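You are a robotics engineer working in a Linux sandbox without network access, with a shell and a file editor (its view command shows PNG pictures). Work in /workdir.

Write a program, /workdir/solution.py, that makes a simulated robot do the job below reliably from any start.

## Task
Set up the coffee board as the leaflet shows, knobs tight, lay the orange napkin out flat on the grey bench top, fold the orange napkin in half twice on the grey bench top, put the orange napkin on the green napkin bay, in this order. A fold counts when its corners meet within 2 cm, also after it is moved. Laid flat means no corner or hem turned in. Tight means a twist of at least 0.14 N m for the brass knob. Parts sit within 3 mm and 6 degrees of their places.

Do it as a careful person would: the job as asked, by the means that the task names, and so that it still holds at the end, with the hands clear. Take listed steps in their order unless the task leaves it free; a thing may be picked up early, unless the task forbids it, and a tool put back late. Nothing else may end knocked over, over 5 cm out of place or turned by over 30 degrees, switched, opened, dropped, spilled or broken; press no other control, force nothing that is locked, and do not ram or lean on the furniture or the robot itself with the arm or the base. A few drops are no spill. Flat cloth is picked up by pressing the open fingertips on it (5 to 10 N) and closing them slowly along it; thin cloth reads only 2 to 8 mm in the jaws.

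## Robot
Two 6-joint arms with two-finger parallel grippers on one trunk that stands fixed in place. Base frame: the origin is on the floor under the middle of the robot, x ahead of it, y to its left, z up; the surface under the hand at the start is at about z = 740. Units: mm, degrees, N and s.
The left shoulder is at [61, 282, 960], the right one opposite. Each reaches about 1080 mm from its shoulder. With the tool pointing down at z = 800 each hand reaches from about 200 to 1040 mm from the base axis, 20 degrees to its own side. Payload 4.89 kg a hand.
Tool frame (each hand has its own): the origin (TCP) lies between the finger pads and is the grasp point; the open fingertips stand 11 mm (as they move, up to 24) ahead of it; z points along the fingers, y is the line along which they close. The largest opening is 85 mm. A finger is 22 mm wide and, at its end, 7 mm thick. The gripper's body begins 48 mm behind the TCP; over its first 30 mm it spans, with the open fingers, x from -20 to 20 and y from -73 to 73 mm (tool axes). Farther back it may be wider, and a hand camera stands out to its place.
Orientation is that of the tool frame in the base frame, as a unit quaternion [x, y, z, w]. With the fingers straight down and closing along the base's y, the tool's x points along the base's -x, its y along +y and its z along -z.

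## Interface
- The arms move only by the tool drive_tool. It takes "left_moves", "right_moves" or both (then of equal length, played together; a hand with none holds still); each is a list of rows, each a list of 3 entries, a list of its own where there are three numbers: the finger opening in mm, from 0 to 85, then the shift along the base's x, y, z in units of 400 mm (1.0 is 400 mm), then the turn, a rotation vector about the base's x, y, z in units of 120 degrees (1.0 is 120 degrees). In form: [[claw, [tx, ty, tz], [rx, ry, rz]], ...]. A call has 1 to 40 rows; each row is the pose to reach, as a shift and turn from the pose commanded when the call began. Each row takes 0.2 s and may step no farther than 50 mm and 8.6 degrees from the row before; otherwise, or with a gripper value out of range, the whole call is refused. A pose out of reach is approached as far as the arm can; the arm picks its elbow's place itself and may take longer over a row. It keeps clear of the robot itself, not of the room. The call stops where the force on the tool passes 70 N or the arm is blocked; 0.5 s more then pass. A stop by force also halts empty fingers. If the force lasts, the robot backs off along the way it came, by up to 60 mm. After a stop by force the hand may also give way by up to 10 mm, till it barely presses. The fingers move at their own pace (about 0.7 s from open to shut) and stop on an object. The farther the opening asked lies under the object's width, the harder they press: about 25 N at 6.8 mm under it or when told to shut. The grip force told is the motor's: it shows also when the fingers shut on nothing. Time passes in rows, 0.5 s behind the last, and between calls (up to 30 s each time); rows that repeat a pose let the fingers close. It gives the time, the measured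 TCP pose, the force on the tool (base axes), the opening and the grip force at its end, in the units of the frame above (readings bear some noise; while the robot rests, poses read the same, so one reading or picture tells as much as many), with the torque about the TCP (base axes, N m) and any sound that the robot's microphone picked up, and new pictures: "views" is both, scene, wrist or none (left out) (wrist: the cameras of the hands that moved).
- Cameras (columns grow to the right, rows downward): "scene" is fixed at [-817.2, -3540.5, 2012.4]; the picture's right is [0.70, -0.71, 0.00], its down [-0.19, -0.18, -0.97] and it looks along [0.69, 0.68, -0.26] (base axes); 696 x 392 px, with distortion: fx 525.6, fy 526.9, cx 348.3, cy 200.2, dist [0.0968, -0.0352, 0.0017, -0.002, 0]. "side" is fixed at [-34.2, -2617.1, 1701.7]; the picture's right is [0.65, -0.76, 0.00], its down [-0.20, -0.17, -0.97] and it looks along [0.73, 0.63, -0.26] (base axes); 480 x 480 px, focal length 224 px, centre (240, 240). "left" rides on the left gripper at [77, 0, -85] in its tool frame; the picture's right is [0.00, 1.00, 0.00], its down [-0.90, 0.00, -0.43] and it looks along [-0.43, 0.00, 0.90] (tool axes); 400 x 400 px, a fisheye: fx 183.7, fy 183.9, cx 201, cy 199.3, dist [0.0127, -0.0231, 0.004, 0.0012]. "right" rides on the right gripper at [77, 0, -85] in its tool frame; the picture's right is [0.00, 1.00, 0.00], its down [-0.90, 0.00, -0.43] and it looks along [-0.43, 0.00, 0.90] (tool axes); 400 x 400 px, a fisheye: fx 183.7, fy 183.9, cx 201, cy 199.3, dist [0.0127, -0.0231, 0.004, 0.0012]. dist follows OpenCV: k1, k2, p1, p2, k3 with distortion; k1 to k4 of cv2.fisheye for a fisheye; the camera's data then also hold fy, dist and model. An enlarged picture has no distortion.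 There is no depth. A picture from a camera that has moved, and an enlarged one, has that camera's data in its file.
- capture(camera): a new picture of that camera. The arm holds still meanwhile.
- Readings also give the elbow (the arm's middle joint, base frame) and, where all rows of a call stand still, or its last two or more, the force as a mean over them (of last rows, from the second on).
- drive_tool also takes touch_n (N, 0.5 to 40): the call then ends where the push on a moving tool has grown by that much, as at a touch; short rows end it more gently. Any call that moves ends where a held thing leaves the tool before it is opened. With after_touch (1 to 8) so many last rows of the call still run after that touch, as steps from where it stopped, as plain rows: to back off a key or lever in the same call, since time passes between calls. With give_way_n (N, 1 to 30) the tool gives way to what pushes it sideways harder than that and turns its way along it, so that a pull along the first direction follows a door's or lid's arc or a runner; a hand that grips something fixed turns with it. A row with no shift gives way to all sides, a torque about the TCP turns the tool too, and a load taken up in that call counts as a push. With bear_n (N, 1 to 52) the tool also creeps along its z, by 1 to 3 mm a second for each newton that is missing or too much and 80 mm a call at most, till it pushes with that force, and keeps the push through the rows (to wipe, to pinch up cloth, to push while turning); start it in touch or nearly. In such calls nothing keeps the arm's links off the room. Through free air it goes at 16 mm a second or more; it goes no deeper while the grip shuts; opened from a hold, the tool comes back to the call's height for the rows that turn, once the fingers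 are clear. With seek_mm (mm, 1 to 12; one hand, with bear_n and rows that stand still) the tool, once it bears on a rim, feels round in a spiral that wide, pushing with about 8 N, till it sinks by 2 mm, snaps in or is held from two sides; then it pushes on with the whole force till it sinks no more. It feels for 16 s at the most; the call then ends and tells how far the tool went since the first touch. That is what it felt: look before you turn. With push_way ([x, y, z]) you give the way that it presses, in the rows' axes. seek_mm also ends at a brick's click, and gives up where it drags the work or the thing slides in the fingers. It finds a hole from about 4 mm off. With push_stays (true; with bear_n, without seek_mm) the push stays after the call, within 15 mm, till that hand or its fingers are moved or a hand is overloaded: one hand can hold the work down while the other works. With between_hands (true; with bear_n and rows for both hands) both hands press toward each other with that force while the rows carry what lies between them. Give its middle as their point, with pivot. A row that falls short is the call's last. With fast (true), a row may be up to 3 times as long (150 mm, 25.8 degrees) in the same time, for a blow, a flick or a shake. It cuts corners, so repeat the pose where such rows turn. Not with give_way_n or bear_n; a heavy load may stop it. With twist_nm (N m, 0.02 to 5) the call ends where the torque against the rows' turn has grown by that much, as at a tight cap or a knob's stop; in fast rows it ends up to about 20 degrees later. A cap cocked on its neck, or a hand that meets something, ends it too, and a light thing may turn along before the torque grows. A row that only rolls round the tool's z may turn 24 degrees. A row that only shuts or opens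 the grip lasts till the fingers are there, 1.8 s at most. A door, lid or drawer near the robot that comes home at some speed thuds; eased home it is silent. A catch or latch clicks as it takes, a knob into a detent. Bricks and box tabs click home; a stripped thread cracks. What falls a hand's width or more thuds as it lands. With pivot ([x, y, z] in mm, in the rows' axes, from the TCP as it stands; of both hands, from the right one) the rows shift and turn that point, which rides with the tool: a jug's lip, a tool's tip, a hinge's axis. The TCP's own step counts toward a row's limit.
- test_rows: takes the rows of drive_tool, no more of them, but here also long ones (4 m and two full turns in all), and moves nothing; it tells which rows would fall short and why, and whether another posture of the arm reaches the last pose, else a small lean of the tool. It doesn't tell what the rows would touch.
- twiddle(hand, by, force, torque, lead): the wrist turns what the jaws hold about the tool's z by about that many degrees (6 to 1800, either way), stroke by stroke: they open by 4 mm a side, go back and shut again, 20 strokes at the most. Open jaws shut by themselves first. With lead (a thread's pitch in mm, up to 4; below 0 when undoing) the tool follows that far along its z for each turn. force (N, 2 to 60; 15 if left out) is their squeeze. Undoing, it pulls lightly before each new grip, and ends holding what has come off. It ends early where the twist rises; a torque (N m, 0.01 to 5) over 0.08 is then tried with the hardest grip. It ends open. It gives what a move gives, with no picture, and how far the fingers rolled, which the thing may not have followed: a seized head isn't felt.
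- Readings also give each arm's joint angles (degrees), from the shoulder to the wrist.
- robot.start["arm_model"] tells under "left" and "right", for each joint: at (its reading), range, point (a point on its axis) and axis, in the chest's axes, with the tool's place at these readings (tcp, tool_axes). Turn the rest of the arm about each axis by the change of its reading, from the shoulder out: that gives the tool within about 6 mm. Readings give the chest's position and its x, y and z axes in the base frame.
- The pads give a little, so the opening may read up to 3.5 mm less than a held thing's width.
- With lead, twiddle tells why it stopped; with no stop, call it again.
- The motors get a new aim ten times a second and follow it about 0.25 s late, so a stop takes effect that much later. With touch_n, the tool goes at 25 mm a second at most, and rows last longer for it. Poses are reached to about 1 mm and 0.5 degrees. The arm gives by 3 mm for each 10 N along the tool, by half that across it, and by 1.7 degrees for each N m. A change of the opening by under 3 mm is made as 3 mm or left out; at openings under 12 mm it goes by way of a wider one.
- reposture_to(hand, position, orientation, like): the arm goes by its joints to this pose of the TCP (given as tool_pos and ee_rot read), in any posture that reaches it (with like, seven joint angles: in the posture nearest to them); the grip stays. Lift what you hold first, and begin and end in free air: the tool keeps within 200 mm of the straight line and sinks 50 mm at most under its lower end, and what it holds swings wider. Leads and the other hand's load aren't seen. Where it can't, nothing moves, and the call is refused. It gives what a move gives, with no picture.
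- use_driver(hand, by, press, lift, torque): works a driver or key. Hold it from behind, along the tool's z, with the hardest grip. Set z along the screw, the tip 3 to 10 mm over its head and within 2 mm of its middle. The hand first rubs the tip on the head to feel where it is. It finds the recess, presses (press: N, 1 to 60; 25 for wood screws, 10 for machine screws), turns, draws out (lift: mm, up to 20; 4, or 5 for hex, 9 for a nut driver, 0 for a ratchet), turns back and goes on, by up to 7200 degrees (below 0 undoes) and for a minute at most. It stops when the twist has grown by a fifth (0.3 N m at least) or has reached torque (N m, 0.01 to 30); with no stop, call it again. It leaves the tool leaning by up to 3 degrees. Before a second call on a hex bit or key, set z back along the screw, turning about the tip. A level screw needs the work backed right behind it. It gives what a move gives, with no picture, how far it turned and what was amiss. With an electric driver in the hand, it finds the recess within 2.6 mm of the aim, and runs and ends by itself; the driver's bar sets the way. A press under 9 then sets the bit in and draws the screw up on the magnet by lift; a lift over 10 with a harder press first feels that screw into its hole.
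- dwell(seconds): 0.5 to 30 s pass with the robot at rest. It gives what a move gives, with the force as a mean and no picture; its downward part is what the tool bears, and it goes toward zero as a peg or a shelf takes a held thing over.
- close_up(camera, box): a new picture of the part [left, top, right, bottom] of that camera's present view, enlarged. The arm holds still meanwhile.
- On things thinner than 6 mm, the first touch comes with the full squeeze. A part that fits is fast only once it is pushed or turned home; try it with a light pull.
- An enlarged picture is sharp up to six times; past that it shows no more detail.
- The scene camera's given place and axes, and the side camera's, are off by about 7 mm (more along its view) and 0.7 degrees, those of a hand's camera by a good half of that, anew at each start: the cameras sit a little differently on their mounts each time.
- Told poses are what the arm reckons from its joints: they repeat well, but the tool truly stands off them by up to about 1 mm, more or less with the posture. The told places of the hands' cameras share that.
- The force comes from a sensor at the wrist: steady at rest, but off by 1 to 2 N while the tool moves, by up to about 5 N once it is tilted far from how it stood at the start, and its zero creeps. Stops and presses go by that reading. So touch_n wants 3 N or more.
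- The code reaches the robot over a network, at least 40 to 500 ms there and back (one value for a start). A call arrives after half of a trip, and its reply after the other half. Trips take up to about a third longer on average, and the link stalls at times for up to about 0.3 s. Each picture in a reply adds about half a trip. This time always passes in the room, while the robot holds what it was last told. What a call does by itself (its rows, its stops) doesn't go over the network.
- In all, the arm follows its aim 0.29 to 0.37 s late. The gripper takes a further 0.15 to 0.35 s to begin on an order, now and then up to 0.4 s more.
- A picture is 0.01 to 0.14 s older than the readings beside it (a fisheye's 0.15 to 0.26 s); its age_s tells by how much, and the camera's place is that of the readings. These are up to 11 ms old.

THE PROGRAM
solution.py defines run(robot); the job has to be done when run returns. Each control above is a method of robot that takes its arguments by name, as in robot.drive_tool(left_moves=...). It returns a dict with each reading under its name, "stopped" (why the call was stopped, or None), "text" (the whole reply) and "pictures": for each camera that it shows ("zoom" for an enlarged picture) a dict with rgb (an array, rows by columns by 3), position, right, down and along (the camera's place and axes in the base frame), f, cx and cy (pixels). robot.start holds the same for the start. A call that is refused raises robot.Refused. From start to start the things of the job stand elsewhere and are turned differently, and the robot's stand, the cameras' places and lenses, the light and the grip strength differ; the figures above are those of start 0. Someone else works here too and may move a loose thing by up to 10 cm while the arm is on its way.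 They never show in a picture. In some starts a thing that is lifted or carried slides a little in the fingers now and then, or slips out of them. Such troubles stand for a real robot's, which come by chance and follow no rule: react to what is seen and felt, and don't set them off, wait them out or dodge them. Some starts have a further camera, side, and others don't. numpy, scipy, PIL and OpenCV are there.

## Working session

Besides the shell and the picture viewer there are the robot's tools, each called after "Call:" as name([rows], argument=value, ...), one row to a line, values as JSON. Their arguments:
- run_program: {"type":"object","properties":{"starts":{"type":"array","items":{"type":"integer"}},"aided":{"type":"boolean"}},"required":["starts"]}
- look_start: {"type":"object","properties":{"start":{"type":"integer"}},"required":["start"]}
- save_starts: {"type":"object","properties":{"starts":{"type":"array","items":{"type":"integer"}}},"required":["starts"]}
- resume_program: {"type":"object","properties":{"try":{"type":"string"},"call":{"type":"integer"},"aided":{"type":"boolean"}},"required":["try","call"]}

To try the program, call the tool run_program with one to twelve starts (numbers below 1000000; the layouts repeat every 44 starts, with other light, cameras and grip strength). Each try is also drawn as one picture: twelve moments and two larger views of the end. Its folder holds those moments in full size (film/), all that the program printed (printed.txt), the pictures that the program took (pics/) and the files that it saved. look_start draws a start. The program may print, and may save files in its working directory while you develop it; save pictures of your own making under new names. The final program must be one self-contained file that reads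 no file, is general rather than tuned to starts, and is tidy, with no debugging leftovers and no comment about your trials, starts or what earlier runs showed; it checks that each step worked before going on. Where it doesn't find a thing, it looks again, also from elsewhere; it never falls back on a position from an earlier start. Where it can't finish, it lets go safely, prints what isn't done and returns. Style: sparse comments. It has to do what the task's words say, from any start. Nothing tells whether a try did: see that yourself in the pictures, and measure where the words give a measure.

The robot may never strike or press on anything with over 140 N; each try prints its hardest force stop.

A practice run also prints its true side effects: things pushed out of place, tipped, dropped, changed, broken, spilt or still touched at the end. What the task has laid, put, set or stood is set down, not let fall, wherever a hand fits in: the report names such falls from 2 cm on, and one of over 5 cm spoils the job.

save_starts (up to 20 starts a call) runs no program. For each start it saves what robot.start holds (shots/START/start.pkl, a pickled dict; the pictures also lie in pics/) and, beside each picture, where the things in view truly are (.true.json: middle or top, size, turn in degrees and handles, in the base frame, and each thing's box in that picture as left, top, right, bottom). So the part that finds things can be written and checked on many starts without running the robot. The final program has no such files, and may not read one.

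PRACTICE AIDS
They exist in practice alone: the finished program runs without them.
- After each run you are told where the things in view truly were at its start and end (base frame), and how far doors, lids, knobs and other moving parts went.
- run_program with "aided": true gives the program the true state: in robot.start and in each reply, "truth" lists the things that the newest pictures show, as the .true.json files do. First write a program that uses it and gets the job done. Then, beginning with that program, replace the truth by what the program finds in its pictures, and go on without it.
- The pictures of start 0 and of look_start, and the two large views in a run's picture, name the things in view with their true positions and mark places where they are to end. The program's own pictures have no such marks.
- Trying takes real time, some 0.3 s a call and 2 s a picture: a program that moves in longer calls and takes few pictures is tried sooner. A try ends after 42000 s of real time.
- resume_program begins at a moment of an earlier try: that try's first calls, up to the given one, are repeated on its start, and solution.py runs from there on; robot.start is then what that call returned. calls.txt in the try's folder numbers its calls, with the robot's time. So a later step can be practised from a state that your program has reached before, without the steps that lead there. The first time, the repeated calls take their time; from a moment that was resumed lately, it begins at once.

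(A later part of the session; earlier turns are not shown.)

```bash
cd /workdir && cat src/f_search.py src/f_moves.py src/c_fit.py
```

```text
# ---------------------------------------------------------------- finding what has fallen or been moved

def sphere(kind, middle):
    """Points that take in a thing with this middle, however it lies."""
    reach = np.hypot(norm(kind.points[:, :2]).max(), kind.height / 2) * 1.3 + 8
    return np.r_[ring(middle, reach), ring(middle + 0.6 * reach * UP, 0.8 * reach)]


def refit(kind, views, place, shift=(0, 0, 0), turn=(0, 0, 0)):
    """Fits the thing in all its freedoms, after nudging it about its middle; gives its support and place."""
    centre = Place(kind.middle(place), heading(place.axis))
    start = centre * Place(shift, Rot.from_rotvec(turn, degrees=True)) * centre.inverse() * place
    reaches = np.minimum((4, 2.5, 1.5, 1), max(kind.radius, kind.height / 2) / 5)
    place = fit(kind.edges, start, views, doubt(kind, 3, 5, 3, 5), reaches, Place(kind.middle(start), start.rot))
    singly = [fit(kind.edges, place, [view], doubt(kind, 0.5, 0.5, 0.5, 0.5), (1, 0.5)) for view in views]
    score = np.mean([support(kind.edges, own, view) for own, view in zip(singly, views)])
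    for own, view in zip(singly, views) if kind.upright.mark else ():
        radius, z = kind.upright.mark
        if unit(own.local(view.eye) - z * UP)[2] * np.sign(z - 1) > 0.25:
            marked = match(view, own.world(rim(radius, z)(1e4 * UP)), 0.7)[2].mean()
            score += 0.5 / len(views) * (marked - 0.55) * (score > 0.5)
    return score, place


def any_pose(kind, views, middle):
    """How a thing lies that has its middle near this point, and how well the views bear that out."""
    def best(pairs):
        return max(pairs, key=lambda pair: pair[0])

    corners = np.clip(views[0].lift(views[0].project(sphere(kind, middle)), BENCH), middle - 300, middle + 300)
    chart = Chart(views[0], Grid(corners.min(0) - 20, corners.max(0) + 20, 1.0))
    found, steps = [], np.r_[np.eye(3), -np.eye(3)]
    for lean in kind.upright.leans:
        region, sectors = Grid.around(middle, 18 + kind.height / 3, 1.5), range(0, 360 if lean % 180 else 1, 20)
        pair = best(refit(kind, views, chart.search(kind, region, yaws=yaw + np.array([0, 6.7, 13.3]), lean=lean)[0][1]) for yaw in sectors)
        for size in np.array([0.5, 0.25]) * min(kind.radius, 25):
            pair = best([pair] + [refit(kind, views, pair[1], size * step) for step in steps])
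            turns = *(min(12, 700 / kind.height) * steps), (0, 180 * (lean > 0), 0), (0, 0, 90), (0, 0, -90)
            pair = best([pair] + [refit(kind, views, pair[1], turn=turn) for turn in turns])
        found.append(pair)
    log('   poses', middle.round(), [(round(float(s), 2), round(p.lean), round(heading(p.axis))) for s, p in found], 'flipped', round(refit(kind, views, best(found)[1], turn=(0, 180, 0))[0], 2), 'colour', colouring(kind, best(found)[1], views[0]))  #dev
    return best(found)


def examine(scene, hand, kind, middle):
    """How a thing lies near this point, after a look at both its ends; None if it is not there."""
    views = [close_up(hand, sphere(kind, middle))]
    score, place = any_pose(kind, views, middle)
    keep('first', views[0], (place.pos, place.rot.as_quat(), kind.name))  #dev
    if score < 0.55 or colouring(kind, place, views[0]) < 0.25:
        return None
    middle, above, turn = kind.middle(place), hand.pos, hand.turn
    for yaw in heading(place.axis) + np.array([0, 180]):
        pos = within_reach(hand, at(middle - 70 * way(yaw), max(860, middle[2] + kind.height / 2 + 45)), (yaw, 0))
        pos += max(scene.headroom(body(hand, pos, (yaw, 0), 85)), 0) * UP
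        travel(scene, hand, within_reach(hand, pos, (yaw, 0)), (yaw, 0), 85)
        view = close_up(hand, sphere(kind, middle))
        views += [view] * int(view.shows(kind.hull(place)).mean() > 0.7)
    score, place = any_pose(kind, views, middle)
    [keep('end', view, (place.pos, place.rot.as_quat(), kind.name)) for view in views[1:]]  #dev
    if score > 0.55 and kind.hull(place)[:, 2].min() > BENCH - 5 and not scene.inside(kind.middle(place)):
        return place
    travel(scene, hand, above, turn, 85)
    return None


def strays(scene, hand, kind, spot):
    """Points round a spot at which a fallen thing may lie: on the bare bench, on the board, then on anything low."""
    view, grid, middles = close_up(hand, ring(spot, 205)), Grid.around(spot, 300, 2.0), []
    keep('strays', view)  #dev
    points = grid.points(BENCH)
    bench = (np.abs(points - scene.centre)[..., :2] < (370, 680)).all(-1)
    whole = Chart(view, grid, bench & view.shows(points))

    def likely(chart, centre, reach, z):
        found = [pair for lean in kind.upright.leans for pair in chart.search(kind, Grid.around(centre, reach, 3.0), z, lean=lean)]
        return [kind.middle(place) for score, place in sorted(found, key=lambda pair: -pair[0]) if score > 0.2]

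    free, cloth = scene.open_to(view, points), np.zeros(grid.shape, np.uint8)
    for cell in grid.cells(scene.cloth).astype(int):
        cv2.circle(cloth, cell[::-1].tolist(), 7, 1, -1)
    for seen, z, count in ((free & (cloth == 0), BENCH, 2), (scene.open_to(view, points, scene.all(BOARD)) & ~free, BENCH + 14, 2),
                           (scene.open_to(view, points, [thing for thing in scene.things if thing.kind.height < 30]), BENCH + 4, 1)):
        most = len(middles) + count
        for rough in likely(Chart(view, grid, bench & seen), spot, 220, z)[:5]:
            for middle in likely(whole, rough, 45, z)[:1] + [rough] if len(middles) < most else ():
                if all(norm(middle - other) > 25 for other in middles) and not scene.inside(middle):
                    middles.append(middle)
                    log('   stray', middles[-1].round())  #dev
    return middles


def search(scene, kind, near):
    """The place of a thing that may stand or lie anywhere on the bench, or None."""
    known = list(scene.things)
    spots = sorted(scene.centre + dots((-190, 150), (-480, -160, 160, 480), 0), key=lambda spot: norm(spot - near))
    for spot in [at(near, BENCH)] + spots:
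        hand = scene.bot.left if spot[1] > 60 else scene.bot.right
        look_over(scene, hand, spot)
        scene.scan(hand, [kind])
        standing, scene.things = [thing.place for thing in scene.things[len(known):]], list(known)
        if standing and kind is not KNOB:
            return standing[0]
        for middle in map(kind.middle, standing) if standing else strays(scene, hand, kind.fallen, spot):
            place = examine(scene, hand, kind.fallen, middle)
            if place is not None:
                return place
    return None


def refind(scene, thing, riders=()):
    """Searches for a thing that is no longer where it was; the riders will have gone with it."""
    log('refind', thing.kind.name)  #dev
    kind, known = thing.kind.upright, scene.things
    if kind is POST:
        follow_holder(scene)
    scene.things = [other for other in known if other not in (thing, *riders)]
    try:
        place = search(scene, kind, thing.place.pos)
    finally:
        scene.things = known
    if place is None:
        raise Lost(f"the {kind.name} is not to be found on the bench")
    log(' found', kind.name, kind.middle(place), round(place.lean), round(heading(place.axis)), [(x['centre'], x['tilt']) for x in true(scene.bot, {v: k for k, v in _NM.items()}[kind.name])])  #dev
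    if place.lean < 8:
        foot = kind.middle(place) - kind.height / 2 * UP
        thing.kind, thing.place = kind, Place(at(foot, foot[2] if foot[2] > BENCH + 3 else BENCH), place.yaw)
    else:
        thing.kind, thing.place = kind if kind is POST else kind.fallen, place


def follow_holder(scene):
    """Looks whether the post holder has been moved, and with it the posts that stand in it."""
    holder, hand = scene.one(HOLDER), scene.bot.right
    before = holder.place
    posts = [post for post in scene.all(POST) if norm(before.local(post.place.pos)) < 35 and post.place.lean < 8]
    look_over(scene, hand, before.pos - [60, 0, 0])
    place = pinpoint(hand, HOLDER, before, 12, True)
    if place is None:
        refind(scene, holder, posts)
    else:
        holder.place = place
    holder.place = Place(holder.place.pos, before.yaw + wrap(holder.place.yaw - before.yaw, 180))
    for post in posts:
        post.place = holder.place * before.inverse() * post.place


# ---------------------------------------------------------------- moving about

def within_reach(hand, pos, turn):
    pos = np.array(pos, float)
    for _ in range(80):
        if hand.posture(pos, frame(*turn))[0] > 4:
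            break
        pos += 5 * unit(at(hand.base - pos, 0)) * (1 if norm((pos - hand.base)[:2]) > 600 else -1)
    return pos


def dropped(reply):
    return "left the tool" in (reply["stopped"] or "")


def guarded(reply):
    if reply["stopped"]:
        raise Trouble(f"a move was stopped: {reply['stopped']}")


def way_to(scene, hand, goal, turn, opening=None, load=None):
    """Stops that lead up, across and down to the goal, no higher than the things on the way demand."""
    start, goal = hand.pos, np.asarray(goal, float)
    turn = hand.unwound(start, hand.turn, goal, (list(turn) + [0.0, 0.0])[:3])
    level = 0.0
    for s in np.linspace(0, 1, int(max(norm((goal - start)[:2]) / 15, np.abs(turn - hand.turn).max() / 10)) + 2):
        pos, lean = at(start + (goal - start) * s, 900), hand.turn + (turn - hand.turn) * s
        points = body(hand, pos, lean, max(hand.width, opening or 0))
        if load is not None:
            points = np.r_[points, load.kind.hull(Place(pos, frame(*lean)) * load.held)]
        level = max(level, 900 + scene.headroom(points, [load]))
    high = [at(start, max(level, start[2])), at(goal, max(level, goal[2]))]
    return [(within_reach(hand, high[0], hand.turn),), (within_reach(hand, high[1], turn), turn, opening), (goal,), (None,), (None,)]


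def travel(scene, hand, goal, turn, opening=None, load=None):
    guarded(hand.go(*way_to(scene, hand, goal, turn, opening, load)))


def park(scene, hand):
    """Takes a hand out of the other's way."""
    spot = np.array([430.0, 90 + hand.side * 560, 1010.0])
    if norm(hand.pos - spot) > 30:
        travel(scene, hand, spot, (0, 0), 85)


def look_over(scene, hand, spot, yaw=0.0, z=1080.0):
    """Holds the camera high over a spot, or as near to that as the arm reaches."""
    park(scene, hand.other)
    turn = (yaw, np.interp(spot[0], (600, 700), (0, 10)))
    travel(scene, hand, within_reach(hand, at(spot, z) + 60 * way(yaw), turn), turn, 85)


def calibrate(scene, hand):
    """Finds how the camera really sits on the hand, from several views of the board."""
    board = scene.one(BOARD)
    park(scene, hand.other)
    middle, views = board.place.world([93, 0, 16]), []
    for yaw, offset in ((0, (-40, 60, 290)), (75, (10, 70, 190)), (150, (-70, 30, 240)), (-75, (-30, -110, 230)),
                        (0, (20, -90, 180)), (-150, (-90, -10, 210))):
        pos = within_reach(hand, middle + offset, (yaw, 0))
        if hand.reaches(pos, (yaw, 0), 0):
            travel(scene, hand, pos, (yaw, 0), 85)
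            views.append(close_up(hand, ring(middle, 125)))
            keep('cal', views[-1])  #dev
    place = fit(BOARD.edges, board.place, views, [8, 8, 0, 0, 0, 2], (9, 7, 5, 4, 3, 2, 1.2, 0.8, 0.5), mount=True)
    log('calibrated', hand.name, hand.mount, place.pos, place.yaw, np.array([support(BOARD.edges, place, v) for v in views]))  #dev
    if np.median([support(BOARD.edges, place, view) for view in views]) < 0.7:
        hand.mount = np.zeros(6)
        return False
    board.place = place
    return True


def find_all(scene, kinds=COUNTS):
    """Looks from one place after another until none of these kinds is missing."""
    left, right = scene.bot.hands
    spots = [(left, (700, 300), 0), (right, (780, -120), 0), (left, (600, 560), 20), (right, (620, -150), -20),
             (left, (620, 80), -20), (right, (850, 0), 50), (right, (850, -300), -50), (left, (800, 620), 40),
             (left, (520, 300), 0), (left, (560, 720), 0), (right, (520, -50), 0)]
    for hand, spot, yaw in spots:
        if not set(kinds) & set(scene.missing()):
            break
        look_over(scene, hand, spot, yaw)
        scene.scan(hand, kinds)
    log('missing', [k.name for k in scene.missing() if k in kinds])  #dev


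def survey(scene):
    scene.bot.together(*[[(at(hand.pos, max(hand.pos[2], 1060)), None, 85)] for hand in scene.bot.hands])
    find_all(scene, [BOARD, LEAFLET])
    for hand, spots in zip(scene.bot.hands, ([(580, 200), (580, 500)], [(580, -60), (800, -120)])):
        if not any(calibrate(scene, hand) for _ in range(2)):
            raise Trouble(f"the {hand.name} camera could not be checked against the board")
        for spot in spots:
            look_over(scene, hand, spot)
            scene.scan(hand, [kind for kind in COUNTS if hand.side < 0 or kind not in (HOLDER, POST, KNOB)])
    find_all(scene)


# ---------------------------------------------------------------- edge models

class Place:
    """Where a thing stands: the middle of its underside, and its orientation."""

    def __init__(self, pos, rot=0.0):
        self.pos, self.rot = np.array(pos, float), rot if isinstance(rot, Rot) else spin(rot)

    @property
    def yaw(self):
        return wrap(heading(self.rot.apply([0, 1, 0])) - 90)

    @property
    def axis(self):
        return self.rot.apply(UP)

    @property
    def lean(self):
        return np.degrees(np.arccos(np.clip(self.axis[2], -1, 1)))

    def tilt(self, yaw):
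        """The tilt at which a hand with this yaw points from the thing's top to its foot."""
        return np.degrees(np.arctan2(-self.axis @ way(yaw), self.axis[2]))

    def world(self, points):
        return np.asarray(points, float) @ self.rot.as_matrix().T + self.pos

    def local(self, points):
        return (np.asarray(points, float) - self.pos) @ self.rot.as_matrix()

    def __mul__(self, inner):
        return Place(self.world(inner.pos), self.rot * inner.rot)

    def inverse(self):
        return Place(self.local(np.zeros(3)), self.rot.inv())


def faced(points, along, *faces):
    """Edge points with their direction, seen wherever one of the adjoining faces is."""
    pairs = np.stack([points, points + 0.5 * unit(along)], 1)
    return lambda eye: pairs[np.any([(unit(eye - points) * face).sum(-1) > 0.08 for face in faces], 0)]


def rim(radius, z, centre=(0, 0), wall=0):
    """A level circle; with wall, only where the outer (1) or inner (-1) wall above it shows."""
    angles = np.linspace(0, 360, int(np.clip(2.2 * radius, 12, 48)), endpoint=False)
    return faced(at(centre, z) + radius * way(angles), way(angles + 90), wall * way(angles) if wall else UP)


def bar(a, b, *faces):
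    a, b = np.array(a, float), np.array(b, float)
    count = int(np.clip(norm(b - a) / 3, 5, 24))
    return faced(a + np.outer((np.arange(count) + 0.7) / (count + 0.4), b - a), b - a, *(faces or [UP]))


def oblong(half, z, centre=(0, 0), foot=None):
    """A level rectangle; with foot, also the block's edges down to that height."""
    corners = [at(np.multiply(half, signs) + centre, z) for signs in ((1, -1), (1, 1), (-1, 1), (-1, -1))]
    edges = []
    for k, corner in enumerate(corners):
        after = corners[(k + 1) % 4]
        edges.append(bar(corner, after))
        if foot is not None:
            edges.append(bar(corner, at(corner, foot), way(90 * k), way(90 * k - 90)))
        if foot == 0:
            edges.append(bar(at(corner, 0), at(after, 0), way(90 * k)))
    return edges


def flank(r0, z0, r1, z1):
    """The two outlines of a cone or cylinder."""
    def seen(eye):
        cosine = (r0 + (r1 - r0) / (z1 - z0) * (eye[2] - z0)) / norm(eye[:2])
        if abs(cosine) > 0.9:
            return np.zeros((0, 2, 3))
        sides = [way(heading(eye) + sign * np.degrees(np.arccos(cosine))) for sign in (1, -1)]
        return np.concatenate([bar(r0 * s + z0 * UP, r1 * s + z1 * UP, unit(eye))(eye) for s in sides])
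    return seen


def tube(a, b, radius):
    def seen(eye):
        side = radius * unit(np.cross(np.subtract(b, a), eye - a))
        return np.concatenate([bar(a + s, b + s, unit(eye - a))(eye) for s in (side, -side)])
    return seen


def lathe(profile, mark):
    """The edges of a turned thing from any side; the profile runs from the foot up, and mark is a further circle."""
    radii, heights = np.array(profile, float).T
    circles = [rim(*circle)(1e4 * UP) for circle in (*profile, mark)]
    walls = [flank(*low, *high) for low, high in zip(profile, profile[1:]) if high[1] - low[1] > 8]

    def seen(eye):
        pairs = np.concatenate(circles + [wall(eye) for wall in walls])
        sight = pairs[:, :1] + unit(eye - pairs[:, :1]) * np.arange(1.5, 80, 1.5)[:, None]
        return pairs[(norm(sight[..., :2]) > np.interp(sight[..., 2], heights, radii, 0, 0) - 0.2).all(1)]
    return seen


def outline(model, place, view):
    eye = place.local(view.eye)
    return np.concatenate([edge(eye) for edge in model])


def edge_profiles(view, pairs, reach):
    """Edge strength across each projected model edge, from reach (mm) before it to reach after it."""
    pixels = view.project(pairs)
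    along = unit(pixels[:, 1] - pixels[:, 0])
    across, pixels = along[:, ::-1] * [1, -1], pixels[:, 0]
    scale = view.focal[0] / np.median(norm(pairs[:, 0] - view.eye))
    half = int(np.ceil(max(reach * scale, 1.5))) + 4
    steps = np.arange(-half, half + 1.0)
    line = pixels[:, None] + steps[:, None] * across[:, None]
    colours = np.mean([view.sample(line + k * along[:, None]) for k in (-2, -1, 0, 1, 2)], 0)
    slope = norm(ndimage.gaussian_filter1d(colours, 1.0, axis=1, order=1))
    strength = slope / (norm(colours).mean(1, keepdims=True) + 60)
    return pixels, across, steps[3:-3], strength[:, 3:-3], scale


def match(view, pairs, reach):
    """For each model edge point the picture's nearest strong edge, and a weight."""
    pixels, across, steps, strength, scale = edge_profiles(view, pairs, reach)
    before, here, after = strength[:, :-2], strength[:, 1:-1], strength[:, 2:]
    merit = np.sqrt(here) * (here >= before) * (here > after) * np.exp(-0.8 * (steps[1:-1] / steps[-1]) ** 2)
    pick = np.arange(len(pairs)), merit.argmax(1)
    offset = steps[1:-1][pick[1]] + ((after - before) / np.maximum(2 * (2 * here - before - after), 1e-9))[pick]
    weight = np.clip(here[pick] / 0.02 - 0.3, 0, 1) * (merit[pick] > 0) * view.shows(pairs[:, 0])
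    offset = np.where(weight > 0, offset, 0)
    return pixels + offset[:, None] * across, across, weight, np.abs(offset) < max(1.0, 0.4 * scale)


def support(model, place, view):
    """The share of the model's edges that the picture bears out."""
    pairs = place.world(outline(model, place, view))
    _, _, weight, near = match(view, pairs, 0.6)
    seen = view.shows(pairs[:, 0])
    return float((weight * near).sum() / max(seen.sum(), 0.5 * len(seen)))


def fit(model, place, views, slack, reaches=(3, 1.5, 0.8, 0.5), axes=None, mount=False):
    """Pulls the model onto the edges in the views; slack is the doubt in x, y, z and the turns about them."""
    axes = axes or Place(place.pos)
    hand = views[0].hand
    slack = np.r_[slack, [3, 3, 3, 0.5, 0.5, 0.5] if mount else np.zeros(6)]
    free, change = np.flatnonzero(slack), np.zeros(12)

    def moved(change):
        for view in views if mount else ():
            view.mounted(change[6:])
        return axes * Place(change[:3], Rot.from_rotvec(change[3:6], degrees=True)) * axes.inverse() * place

    def misses(change):
        trial = moved(change)
        return np.concatenate([((view.project(trial.world(pairs[:, 0])) - found[0]) * found[1]).sum(1)
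                               for view, pairs, found in zip(views, edges, matches)])

    change[6:] = hand.mount
    for reach in reaches:
        trial = moved(change)
        edges = [outline(model, trial, view) for view in views]
        matches = [match(view, trial.world(pairs), reach) for view, pairs in zip(views, edges)]
        sure = np.concatenate([found[2] for found in matches])
        width = np.concatenate([np.full(len(pairs), max(0.5, 0.3 * reach * view.focal[0] / norm(trial.pos - view.eye)))
                                for view, pairs in zip(views, edges)])
        start = misses(change)
        slopes = np.column_stack([(misses(change + 0.01 * np.eye(12)[k]) - start) / 0.01 for k in free])
        step = np.zeros(len(free))
        for _ in range(6):
            weight = sure / (1 + ((start + slopes @ step) / width) ** 2) / (4 * width ** 2)
            step = -np.linalg.solve(slopes.T @ (slopes * weight[:, None]) + np.diag(slack[free] ** -2.0),
                                    slopes.T @ (weight * start) + change[free] / slack[free] ** 2)
        change[free] += step
    if mount:
        hand.mount = change[6:]
    return moved(change)
```

```bash
cd /workdir && cat src/d_things.py src/e_scene.py
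```

```text
# ---------------------------------------------------------------- the things

class Kind:
    """A kind of thing: its edges, coloured spots, solids (x, y, half x, half y, rounding, top) and grip."""

    def __init__(self, name, edges, spots, solids, period=0, grip=None):
        self.name, self.edges, self.period = name, edges, period
        self.upright, self.fallen, self.leans, self.mark = self, self, (0,), None
        self.spots = {tone: np.array(points, float) for tone, points in spots.items()}
        self.solids = np.array(solids, float)
        self.width, self.depth, self.sides = grip or (None, None, None)
        self.height = self.solids[:, 5].max()
        self.radius = (norm(np.abs(self.solids[:, :2]) + self.solids[:, 2:4]) + self.solids[:, 4]).max()
        self.points = np.concatenate([edge(400 * (way(a) + UP))[::3, 0] for edge in edges for a in (40, 160, 280)])
        half = self.solids[0, 2:4]
        self.discs = (dots(np.linspace(-1, 1, 3) * (half[0] - half[1]), (0,), 0), half[1] * 2 ** 0.5) if half.any() \
            else ([(0, 0, 0)], self.radius)
        corners = way(np.arange(22.5, 360, 45))[:, :2]
        self.shell = np.array([at(solid[:2] + np.sign(c) * solid[2:4] + 1.08 * solid[4] * c, z)
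                               for solid in self.solids for c in corners for z in (0, solid[5])])

    def middle(self, place):
        return place.world(self.height / 2 * UP)

    def hull(self, place, margin=0.0):
        """The modelled edges in the world, spread sideways by a margin."""
        return (place.world(self.points)[:, None] + ring(np.zeros(3), margin, 4 if margin else 1)).reshape(-1, 3)


def pot(name, outer, height, foot, spots, depth):
    edges = [rim(outer, height), rim(outer - 3, height), flank(foot, 2, outer, height - 2), rim(foot, 0, wall=1)]
    return Kind(name, edges, spots, [(0, 0, 0, 0, outer, height)], grip=(2 * outer, depth, None))


def page(s, t):
    """A point of the leaning leaflet, from its lower right corner."""
    return np.array([s, t * np.sin(np.radians(30)), 0.8 + t * np.cos(np.radians(30))])


SOCKETS = [(35, 48), (150, 48)]
WELLS = {"mug": (92.5, 48, 30), "sugar pot": (32, -58, 24), "milk pot": (96, -58, 22), "glass": (158, -58, 19)}
BAY = np.array([-98.0, 0.0, 8.0])

BOARD = Kind("board",
             [*oblong((195, 100), 16), bar((-9, -88, 16), (-9, 88, 16)),
              *[rim(r, 16, (x, y)) for x, y, r in WELLS.values()],
              *[edge for socket in SOCKETS for edge in oblong((10.4, 10.4), 27, socket)]],
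             {"green": dots((-165, -98, -30), (-65, 65), 8), "wood": dots((5, 65, 125, 185), (-90, -10, 90), 16)},
             [(93, 0, 102, 100, 0, 16), (-191, 0, 4, 100, 0, 16), (-98, 95, 90, 5, 0, 16), (-98, -95, 90, 5, 0, 16),
              (-98, 0, 90, 90, 0, 8), *[(x, y, 10.4, 10.4, 0, 27) for x, y in SOCKETS]], 360)
LEAFLET = Kind("leaflet",
               [*[bar(page(-151.7, t), page(-17.2, t)) for t in (0, 10.7, 80)],
                *[bar(page(s, 12), page(s, 78)) for s in (0, -17.2, -88.4, -151.7)]],
               {"green": [page(s, t) for s in (-140, -100) for t in (23, 68)] + [page(-268, 54)],
                "pale": [page(s, t) for s in (-7, -162, -310) for t in (25, 75)]},
               [(-210, 110 + t / 2, 210, 110 - t / 2, 0, (t + 18) * 1.74) for t in range(0, 150, 15)], 360)
HOLDER = Kind("post holder", oblong((50, 25), 24, foot=0),
              {"wood": dots((-43, 0, 43), (-18, 18), 24), "plain": dots((-66, 66), (0,), 24) + [(0, 38, 24), (0, -38, 0)]},
              [(0, 0, 50, 25, 0, 24)], 180, (50, 6, (0,)))
STUD = [flank(2.9, 121, 2.9, 128), rim(2, 130)]
POST = Kind("post", [*oblong((7, 7), 110, foot=0), flank(2.9, 113, 2.9, 127), rim(2, 130)],
            {"dark": [(0, 0, z) for z in (30, 45, 60, 75, 90, 105)], "brass": [(0, 0, z) for z in (114, 120, 126)]},
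            [(0, 0, 7, 7, 0, 110), (0, 0, 0, 0, 3, 130)], 90, (14, 78, (0, 90)))
BRIDGE = Kind("bridge", [*oblong((70, 34), 10), rim(23.2, 10), rim(3.8, 10, (57.5, 0)), rim(3.8, 10, (-57.5, 0))],
              {"brown": dots((-62, -35, 35, 62), (-24, 24), 10), "plain": dots((-8, 8), (0,), 5)},
              [(0, 0, 70, 34, 0, 10)], 180, (68, 1.5, (0,)))
KNOB = Kind("knob", [rim(10.6, 15.5), rim(10.8, 0, wall=1), flank(10.8, 1, 10.8, 13)],
            {"brass": ring(12 * UP, 5, 6), "plain": ring(8 * UP, 20, 6)}, [(0, 0, 0, 0, 11, 17)], 0, (21.5, 3, None))
HANDLE = [np.array(p, float) for p in ((0, -31, 51), (0, -42, 50), (0, -45.7, 44), (0, -45.7, 23))]
MUG = Kind("mug", [rim(29, 60), rim(26, 60), flank(29, 2, 29, 58), rim(29, 0, wall=1),
                   tube(*HANDLE[:2], 2.8), tube(*HANDLE[2:], 2.8)],
           {"red": np.r_[ring(60 * UP, 27.5, 8), dots((0,), (-34, -37, -40, -43, -45), 50)], "plain": ring(60 * UP, 12, 4)},
           [(0, 0, 0, 0, 29, 60), (0, -38, 0, 9, 3, 52)], 360, (58, 38, (35, 45, 60, 90, 120, 135, 145)))
DRIPPER = Kind("dripper", [rim(37, 62), rim(34, 62), flank(24.5, 34, 35.4, 60), rim(29, 11.5, wall=1)],
               {"pale": np.r_[ring(62 * UP, 35.5, 8), ring(62 * UP, 20, 4)]}, [(0, 0, 0, 0, 37, 62)], 0, (73.5, 48, None))
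FILTER = Kind("filter", [rim(38, 44.8), rim(27.4, 44.8), rim(38, 42, wall=1)],
              {"black": ring(45 * UP, 33, 8), "brass": ring(45 * UP, 17, 6)}, [(0, 0, 0, 0, 38, 45)], 0, (76, 36, None))
LID = Kind("lid", [rim(23.9, 10.2), rim(23.9, 6.6, wall=1), flank(7, 12, 7, 22)],
           {"brown": np.r_[ring(10 * UP, 17, 8), [(0, 0, 15)]], "plain": ring(8 * UP, 34, 6)},
           [(0, 0, 0, 0, 24, 11), (0, 0, 0, 0, 7, 24)], 0, (14, 13, None))
SUGAR = pot("sugar pot", 23, 40, 23, {"dim": ring(40 * UP, 12, 6), "plain": ring(40 * UP, 21.5, 8)}, 14)
MILK = pot("milk pot", 21, 55, 21, {"black": ring(55 * UP, 14, 8), "plain": ring(55 * UP, 19.5, 8)}, 28)
GLASS = pot("glass", 21, 62, 18, {"blue": np.r_[ring(62 * UP, 19.5, 8), ring(45 * UP, 9, 4)]}, 36)
COUNTS = {BOARD: 1, LEAFLET: 1, HOLDER: 1, BRIDGE: 1, FILTER: 1, MUG: 1, GLASS: 1, DRIPPER: 1, LID: 1, MILK: 1, SUGAR: 1,
          KNOB: 2, POST: 2}


def falls(kind, leans, tone, profile, mark):
    """Gives the kind its leans at rest and its look from any side; mark is the circle that tells its ends apart."""
    radii, heights = np.array(profile, float).T
    spots = [ring(z * UP, 0.8 * np.interp(z, heights, radii), 6) for z in kind.height * np.array([0.1, 0.45, 0.8])]
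    kind.fallen = Kind(kind.name, [lathe(profile, mark)], {tone: np.concatenate(spots)},
                       [(0, 0, 0, 0, kind.radius, kind.height)], grip=(kind.width, kind.depth + 3, None))
    kind.fallen.upright, kind.leans, kind.mark = kind, leans, mark


falls(KNOB, (0, 86, 180), "gleam", [(10.8, 0.1), (10.8, 15.9)], (3.3, 0))
falls(MUG, (0, 90), "red", [(28.8, 0.2), (28.8, 59.9)], (26.3, 60))
falls(SUGAR, (0, 90), "grey", [(23, 0.5), (23, 39.9)], (19.8, 40))
falls(MILK, (0, 90), "grey", [(21, 0.7), (21, 54.8)], (17.8, 55))
falls(GLASS, (0, 87), "blue", [(17.8, 0.5), (21, 61.8)], (18, 62))
falls(FILTER, (0, 56, 38), "brass", [(10, 0), (28.5, 42), (38, 42), (38, 44.8)], (27.4, 44.8))
falls(DRIPPER, (0, 81, 60), "grey", [(22, 0), (22, 11.5), (29, 11.5), (29, 16), (19, 16), (37, 62)], (34, 62))
POST.fallen = Kind("post", POST.edges, {"dark": [(0, y, z) for y in (-3, 3) for z in range(10, 110, 18)],
                                        "light": [(0, y, z) for y in (-14, 14) for z in (15, 55, 95)]}, POST.solids, 90)
POST.fallen.upright, POST.leans = POST, (0, 90, 78)


def resting(kind, lean):
    """The thing's place with its middle over the origin, leaning toward x."""
    tipped = Place(np.zeros(3), Rot.from_euler("y", lean, degrees=True))
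    return Place(-at(kind.middle(tipped), tipped.world(kind.points)[:, 2].min() * (lean > 0)), tipped.rot)


class Chart:
    """One picture laid out on the bench's level, for sweeping a model over it."""

    def __init__(self, view, grid, seen=None):
        self.view, self.grid = view, grid
        points = grid.points(BENCH)
        self.seen = (view.shows(points) if seen is None else seen).astype(np.float32)
        self.tones = view.tones(points)
        slopes = [ndimage.gaussian_filter(self.tones * [1, 0.8, 0.8], (0.8, 0.8, 0), order=order)
                  for order in ((1, 0, 0), (0, 1, 0))]
        across = [np.minimum(norm(slopes[0] * c + slopes[1] * s) / 0.1, 1.5) for c, s, _ in way(np.arange(4) * 45.0)]
        self.layers = {k: cv2.dilate(np.clip(across[k] - across[k - 2], 0, 1).astype(np.float32), np.ones((3, 3)))
                       * self.seen for k in range(4)}

    def layer(self, key):
        if key not in self.layers:
            self.layers[key] = likeness(self.tones, key).astype(np.float32) * self.seen
        return self.layers[key]

    def sweep(self, keys, offsets, region):
        """The mean of the layers at the offsets, for a thing standing at each cell of the region."""
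        eye, total, count = self.view.eye, 0, 0
        for key, offset in zip(keys, offsets):
            scale = (eye[2] - BENCH) / (eye[2] - offset[2])
            row, column = self.grid.cells(eye[:2] + (region.low + offset[:2] - eye[:2]) * scale)
            step = scale * region.pitch / self.grid.pitch
            matrix = np.array([[step, 0, column], [0, step, row]])
            value, seen = [cv2.warpAffine(image, matrix, region.shape[::-1], flags=cv2.WARP_INVERSE_MAP)
                           for image in (self.layer(key), self.seen)]
            total, count = total + value, count + seen
        return total / np.maximum(count, 0.7 * len(offsets))

    def search(self, kind, region, z=BENCH, yaws=None, most=4, lean=0):
        """The likeliest places of a thing of this kind, best first."""
        if yaws is None:
            yaws = np.arange(0, 360, min(15.0, 800 / kind.height)) if lean % 180 else np.arange(0, kind.period or 1, 15.0)
        rest = resting(kind, lean)
        narrow = max(region.shape) * region.pitch < 100
        eye = self.view.eye - region.place(np.array(region.shape) / 2, 0) if narrow else np.array([0, 0.01, 1e4])
        scores = []
        for yaw in yaws:
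            place = Place(z * UP, yaw) * rest
            pairs = place.world(np.concatenate([edge(place.local(eye)) for edge in kind.edges]))
            pairs = pairs[::len(pairs) // 50 + 1]
            flat = (pairs - eye) / (eye[2] - pairs[..., 2:])
            turns = np.round(heading((flat[:, 1] - flat[:, 0]).T) / 45 + 2).astype(int) % 4
            score = 0.1 + self.sweep(turns, pairs[:, 0], region)
            for tone, points in kind.spots.items():
                score = score * (0.1 + 0.9 * self.sweep([tone] * len(points), place.world(points), region))
            scores.append(cv2.GaussianBlur(score, (3, 3), 0))
        best = np.max(scores, 0)
        peaks = np.argwhere(best >= ndimage.maximum_filter(best, int(24 / region.pitch) | 1))
        peaks = sorted(map(tuple, peaks), key=lambda cell: -best[cell])[:most]
        return [(best[cell], Place(region.place(cell, z), yaws[np.argmax([s[cell] for s in scores])]) * rest) for cell in peaks]


def colouring(kind, place, view):
    """How well the worst of the thing's colours shows."""
    shares = []
    for tone, points in kind.spots.items():
        points = place.world(points)
        seen = view.shows(points)
        shares.append((likeness(view.tones(points), tone) * seen).sum() / max(seen.sum(), 0.5 * len(seen)))
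    return min(shares)


# ---------------------------------------------------------------- what stands where

class Thing:
    """A thing in its place; seat is its place on the board once it is fitted, held its place in the hand."""

    def __init__(self, kind, place):
        self.kind, self.place, self.seat, self.held, self.gripped = kind, place, None, None, None
        self.home, self.missed = None, []  # where it stood before it was set aside, and the grips that failed

    def gaps(self, points):
        """Level and upright distances of points from each of the thing's solids."""
        local, solids = self.place.local(points)[..., None, :], self.kind.solids
        beyond = np.abs(local[..., :2] - solids[:, :2]) - solids[:, 2:4]
        return norm(np.maximum(beyond, 0)) + np.minimum(beyond.max(-1), 0) - solids[:, 4], local[..., 2] - solids[:, 5]

    def silhouette(self, view):
        return cv2.convexHull(np.clip(view.project(self.place.world(self.kind.shell)), -4000, 4000).astype(np.int32))


def body(hand, pos, turn, opening):
    """Points on the underside of the hand and wrist."""
    half, end = opening / 2, tip(opening)
    finger = np.array([(11, half, end), (11, half + 7, end), (11, half + 13, end - 6), (13, half + 14, end - 38),
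                       (15, half + 33, end - 47), (15, half + 32, end - 62), (14, 61 + half / 4.5, end - 85)])
    points = [finger * [x, y, 1] for x in (1, 0, -1) for y in (1, -1)]
    points += [dots((-20, 20), (-20, 0, 20), -48), dots((-56, -40, 66, 82), (-15, 0, 15), -84),
               dots((96,), (-14, 14), -105), ring(-102 * UP, 38), ring(-190 * UP, 45, 8)]
    rot = frame(*turn)
    joint, wrist = hand.posture(pos, rot)[3], pos - rot.apply(hand.length * UP)
    shell = np.r_[ring(-35 * UP, 55, 6), [-68 * UP]]
    return np.concatenate([rot.apply(np.concatenate(points)) + pos, joint + shell, (joint + wrist) / 2 + shell])


def doubt(kind, shift=2.0, turn=3.0, rise=0.0, lean=0.0):
    return [shift, shift, rise, lean, lean, turn if kind.period else 0]


def borne_out(kind, place, view, expected):
    """Whether the picture shows the thing there; colours fade in the hand's shadow, so edges do for a known one."""
    edges, colours = support(kind.edges, place, view), colouring(kind, place, view)
    log('   check', kind.name, place.pos, round(place.yaw, 1), edges, colours)  #dev
    keep(kind.name.replace(' ', '_'), view, (place.pos, place.rot.as_quat()))  #dev
    if kind is LEAFLET:
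        return edges > 0.4 and edges + colours > 0.95
    if kind is POST:
        return edges > 0.66
    return edges > 0.61 and (expected or colours > 0.3) or kind is KNOB and min(edges, colours) > 0.44


def by_handle(view, pos):
    """The mug's likely places: turned to where its handle shows redder than what lies to either side."""
    yaws = np.arange(0, 360, 2.0)
    loop = np.array([(r, z) for r in (35, 38, 41) for z in (50.5, 16.5)] + [(44, 48), (44, 19)] + [(45.7, z) for z in range(24, 45, 5)])
    points = pos + loop[:, 1:] * UP + way(yaws - 90)[:, None] * loop[:, :1]
    colours = view.sample(view.project(points)) / view.hand.white
    red = (colours[..., 0] - colours[..., 1]) / (colours[..., 0] + colours[..., 1] + 0.1)
    climb = (view.eye - points) * ((60 - loop[:, 1]) / (view.eye[2] - points[..., 2]))[..., None]
    seen = view.shows(points) & np.all([norm((points + s * climb - pos)[..., :2]) > 30 for s in np.linspace(0, 1, 6)], 0)
    sides = [np.roll(red, by, 0) for by in (-7, 7)]
    contrast = (np.clip(red - (np.maximum(*sides) + np.mean(sides, 0)) / 2, -0.1, 0.3) * seen).sum(1) / np.maximum(seen.sum(1), 6)
    log('   handle', yaws[contrast.argmax()], contrast.max(), np.sort(contrast[np.abs(wrap(yaws - yaws[contrast.argmax()])) > 15])[-1])  #dev
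    return [Place(pos, yaws[contrast.argmax()] + by) for by in (0, -4, 4) if contrast.max() > 0.06]


def pinpoint(hand, kind, guess, reach, expected=False, view=None):
    """The exact place of a thing that should stand near the guess, or None."""
    turns = range(0, 360, 45) if kind is MUG else (0,)
    view = view or close_up(hand, [kind.hull(guess * Place(np.zeros(3), turn), reach / 2 + 3) for turn in turns])
    if guess.lean > 12 or kind.upright is not kind:
        place = fit(kind.edges, guess, [view], [1.5, 1.5, 0.3, 0.5, 0.5, 2], axes=Place(kind.middle(guess)))
        keep('lying', view, (place.pos, place.rot.as_quat(), kind.name))  #dev
        log('   lying', place.pos - guess.pos, support(kind.edges, place, view))  #dev
        return place if support(kind.edges, place, view) > 0.4 else None
    extent = norm(kind.points[:, :2]).max()
    pitch = max(1.0, extent / 70)
    corners = view.lift(view.project(kind.hull(guess, reach + 14)), BENCH)
    corners = np.clip(corners, guess.pos - 500, guess.pos + 500)
    chart = Chart(view, Grid(corners.min(0), corners.max(0), pitch))
    spread = np.degrees(min(reach / extent, 0.75))
    yaws = guess.yaw + np.linspace(-spread, spread, 9) if kind.period else [guess.yaw]
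    _, place = chart.search(kind, Grid.around(guess.pos, reach, pitch), guess.pos[2], yaws, 1)[0]
    slack, reaches = doubt(kind, lean=1.0 * (kind is POST)), np.array([2, 1.2, 0.7, 0.5]) * pitch

    def best(starts):
        return max((fit(kind.edges, start, [view], slack, reaches) for start in starts),
                   key=lambda place: support(kind.edges, place, view), default=None)

    place = best([place, Place(guess.pos, guess.yaw)])
    if kind is MUG:
        place = best(by_handle(view, place.pos))
    if kind is LID and guess.pos[2] > BENCH + 20:
        slack = doubt(kind, rise=0.5, lean=3)
        place = best([place, guess] + [Place(place.pos + 3 * UP, Rot.from_rotvec(8 * axis, degrees=True))
                                       for axis in ring(np.zeros(3), 1, 6) if guess.lean < 3])
    return place if place and borne_out(kind, place, view, expected) else None


class Scene:
    AREA = Grid((400, -480), (1120, 880), 3.0)

    def __init__(self, bot):
        self.bot, self.things, self.cloth, self.fronts = bot, [], np.zeros((0, 3)), []
        self.napkin, self.hems = None, 0.0  # the napkin's middle, and the way that its loose corners point

    @property
    def front(self):
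        if not self.fronts:
            raise Trouble("the bench's front edge was not found")
        return np.median(self.fronts)

    @property
    def centre(self):
        """About the middle of the bench top."""
        return np.array([self.front + 357, self.one(BOARD).place.pos[1] - 200, BENCH])

    def all(self, kind):
        return [thing for thing in self.things if thing.kind.upright is kind]

    def one(self, kind):
        if not self.all(kind):
            raise Trouble(f"the {kind.name} was not found")
        return self.all(kind)[0]

    def move_board(self, place):
        self.one(BOARD).place = place
        for thing in self.things:
            if thing.seat is not None:
                thing.place = place * thing.seat

    def missing(self):
        return [kind for kind, count in COUNTS.items() if len(self.all(kind)) < count]

    def inside(self, point):
        return any((np.maximum(*thing.gaps(point)) < 0).any() for thing in self.things)

    def room(self, spots, skip=()):
        """Level distance of bench spots from the nearest thing, the napkin and the front edge."""
        gaps = [thing.gaps(spots)[0].min(-1) for thing in self.things if thing not in skip]
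        if len(self.cloth):
            gaps.append(norm(spots[..., None, :2] - self.cloth[:, :2]).min(-1) - 12)
        return np.min(gaps + [spots[..., 0] - self.front - 25], 0)

    def room_for(self, thing, spots, yaw):
        """The gap that would be left round the thing if it stood at these spots."""
        centres, radius = thing.kind.discs
        return self.room(spots[..., None, :] + spin(yaw).apply(centres), [thing]).min(-1) - radius

    def crowding(self, points, skip=()):
        """How tight it is for points that come straight down to these places; infinite if they would touch."""
        if points[:, 2].min() < BENCH + 0.8:
            return np.inf
        cost = 0.0
        for thing in self.things:
            if thing not in skip and norm(thing.place.pos - points[0]) < thing.kind.radius + 380:
                level, upright = thing.gaps(points)
                gap = np.maximum(level, 4 * upright).min()
                cost += np.inf if gap < 2.5 else np.exp(-gap / 8)
        low = points[points[:, 2] < BENCH + 50]
        if len(low) and len(self.cloth):
            cost += 0.4 * np.exp(-norm(low[:, None, :2] - self.cloth[:, :2]).min() / 15)
        return cost

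    def headroom(self, points, skip=(), margin=18):
        """By how much the points must be raised to pass over everything near them."""
        need = BENCH + 75 - points[..., 2].min()
        for thing in self.things:
            if thing not in skip:
                level, upright = thing.gaps(points)
                need = max(need, np.where(level < margin, margin - upright, -np.inf).max())
        return need

    def open_to(self, view, points, skip=()):
        """Which points the picture shows, with no known thing before or behind them."""
        hidden = np.zeros(view.rgb.shape[:2], np.uint8)
        for thing in self.things:
            if thing not in skip:
                cv2.fillConvexPoly(hidden, thing.silhouette(view), 255)
        return view.shows(points) & (view.sample(view.project(points), cv2.dilate(hidden, np.ones((5, 5)))) == 0)

    def note_cloth(self, view):
        """Brings what is known of the napkin's place up to date."""
        grid = Grid(self.AREA.low - 40, (1000, 700), 4.0)
        points = grid.points(BENCH + 4)
        orange = self.open_to(view, points) & (likeness(view.tones(points), "orange") > 0.5)
        labels, _ = ndimage.label(ndimage.binary_opening(orange, iterations=2))
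        areas = np.bincount(labels[labels > 0], minlength=1) * grid.pitch ** 2
        kept = self.cloth[~self.open_to(view, self.cloth)] if len(self.cloth) else self.cloth
        self.cloth = np.r_[kept, points[::3, ::3][(areas[labels] > 3000)[::3, ::3]]]

    def note_front(self, view):
        """Finds the bench's front edge: the first long straight edge on the way to the robot."""
        xs, ys = np.arange(380.0, 580, 2), np.arange(-200.0, 200, 8) + view.eye[1]
        best = []
        for slope in np.linspace(-0.08, 0.08, 9):
            points = np.stack(np.broadcast_arrays(xs[:, None] + slope * (ys - ys.mean()), ys, BENCH), -1)
            step = norm(ndimage.gaussian_filter1d(view.tones(points), 1.0, axis=0, order=1))
            sharp = step - ndimage.median_filter(step, (11, 1)) > 0.012
            best.append((sharp & view.shows(points)).sum(1) / np.maximum(view.shows(points).sum(1), 25))
        share = np.max(best, 0)
        lines = xs[share > 0.75]
        if len(lines):
            self.fronts.append(lines[lines > lines.max() - 10].mean())

    def taken(self, kind, place, view):
        """Whether a likely place is merely a known thing, or a drawing on the leaflet."""
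        for thing in self.things:
            if kind is LEAFLET:
                if thing.kind is BOARD and thing.place.local(place.pos)[1] < 105:
                    return True
            elif thing.kind is LEAFLET:
                if cv2.pointPolygonTest(thing.silhouette(view), view.project(place.pos).tolist(), False) > 0:
                    return True
            elif thing.gaps(place.pos)[0].min() < 5 and not (thing.kind is HOLDER and place.pos[2] > BENCH + 3):
                return True
        return False

    def scan(self, hand, kinds=COUNTS):
        """Looks for whatever is still missing in what the hand's camera sees now."""
        view = picture(hand)
        if hand.white is None:
            balance(view)
        keep('scan', view)  #dev
        chart = Chart(view, Grid(self.AREA.low - 40, (1300, 930), 2.0))
        for kind in [kind for kind in self.missing() if kind in kinds]:
            yaws = np.arange(-115, -64, 5.0) if kind in (BOARD, LEAFLET) else [0.0] if kind is POST else None
            found = chart.search(kind, self.AREA, yaws=yaws, most=8)
            if kind is POST:
                found = [(1, holder.place * Place((x, 0, 6))) for holder in self.all(HOLDER) for x in (-28, 28)] + found
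            found = [place for score, place in found if score > 0.15 and not self.taken(kind, place, view)]
            for guess in found[:COUNTS[kind] + 1 + 2 * (kind is POST)]:
                if kind in self.missing() and not self.taken(kind, guess, view) and view.shows(kind.hull(guess)).mean() > 0.6:
                    place = pinpoint(hand, kind, guess, 6 if guess.pos[2] > BENCH else 14)
                    if place is not None and not self.taken(kind, place, view):
                        self.things.append(Thing(kind, place))
        self.note_cloth(view)
        if hand.mount.any():
            self.note_front(view)
```

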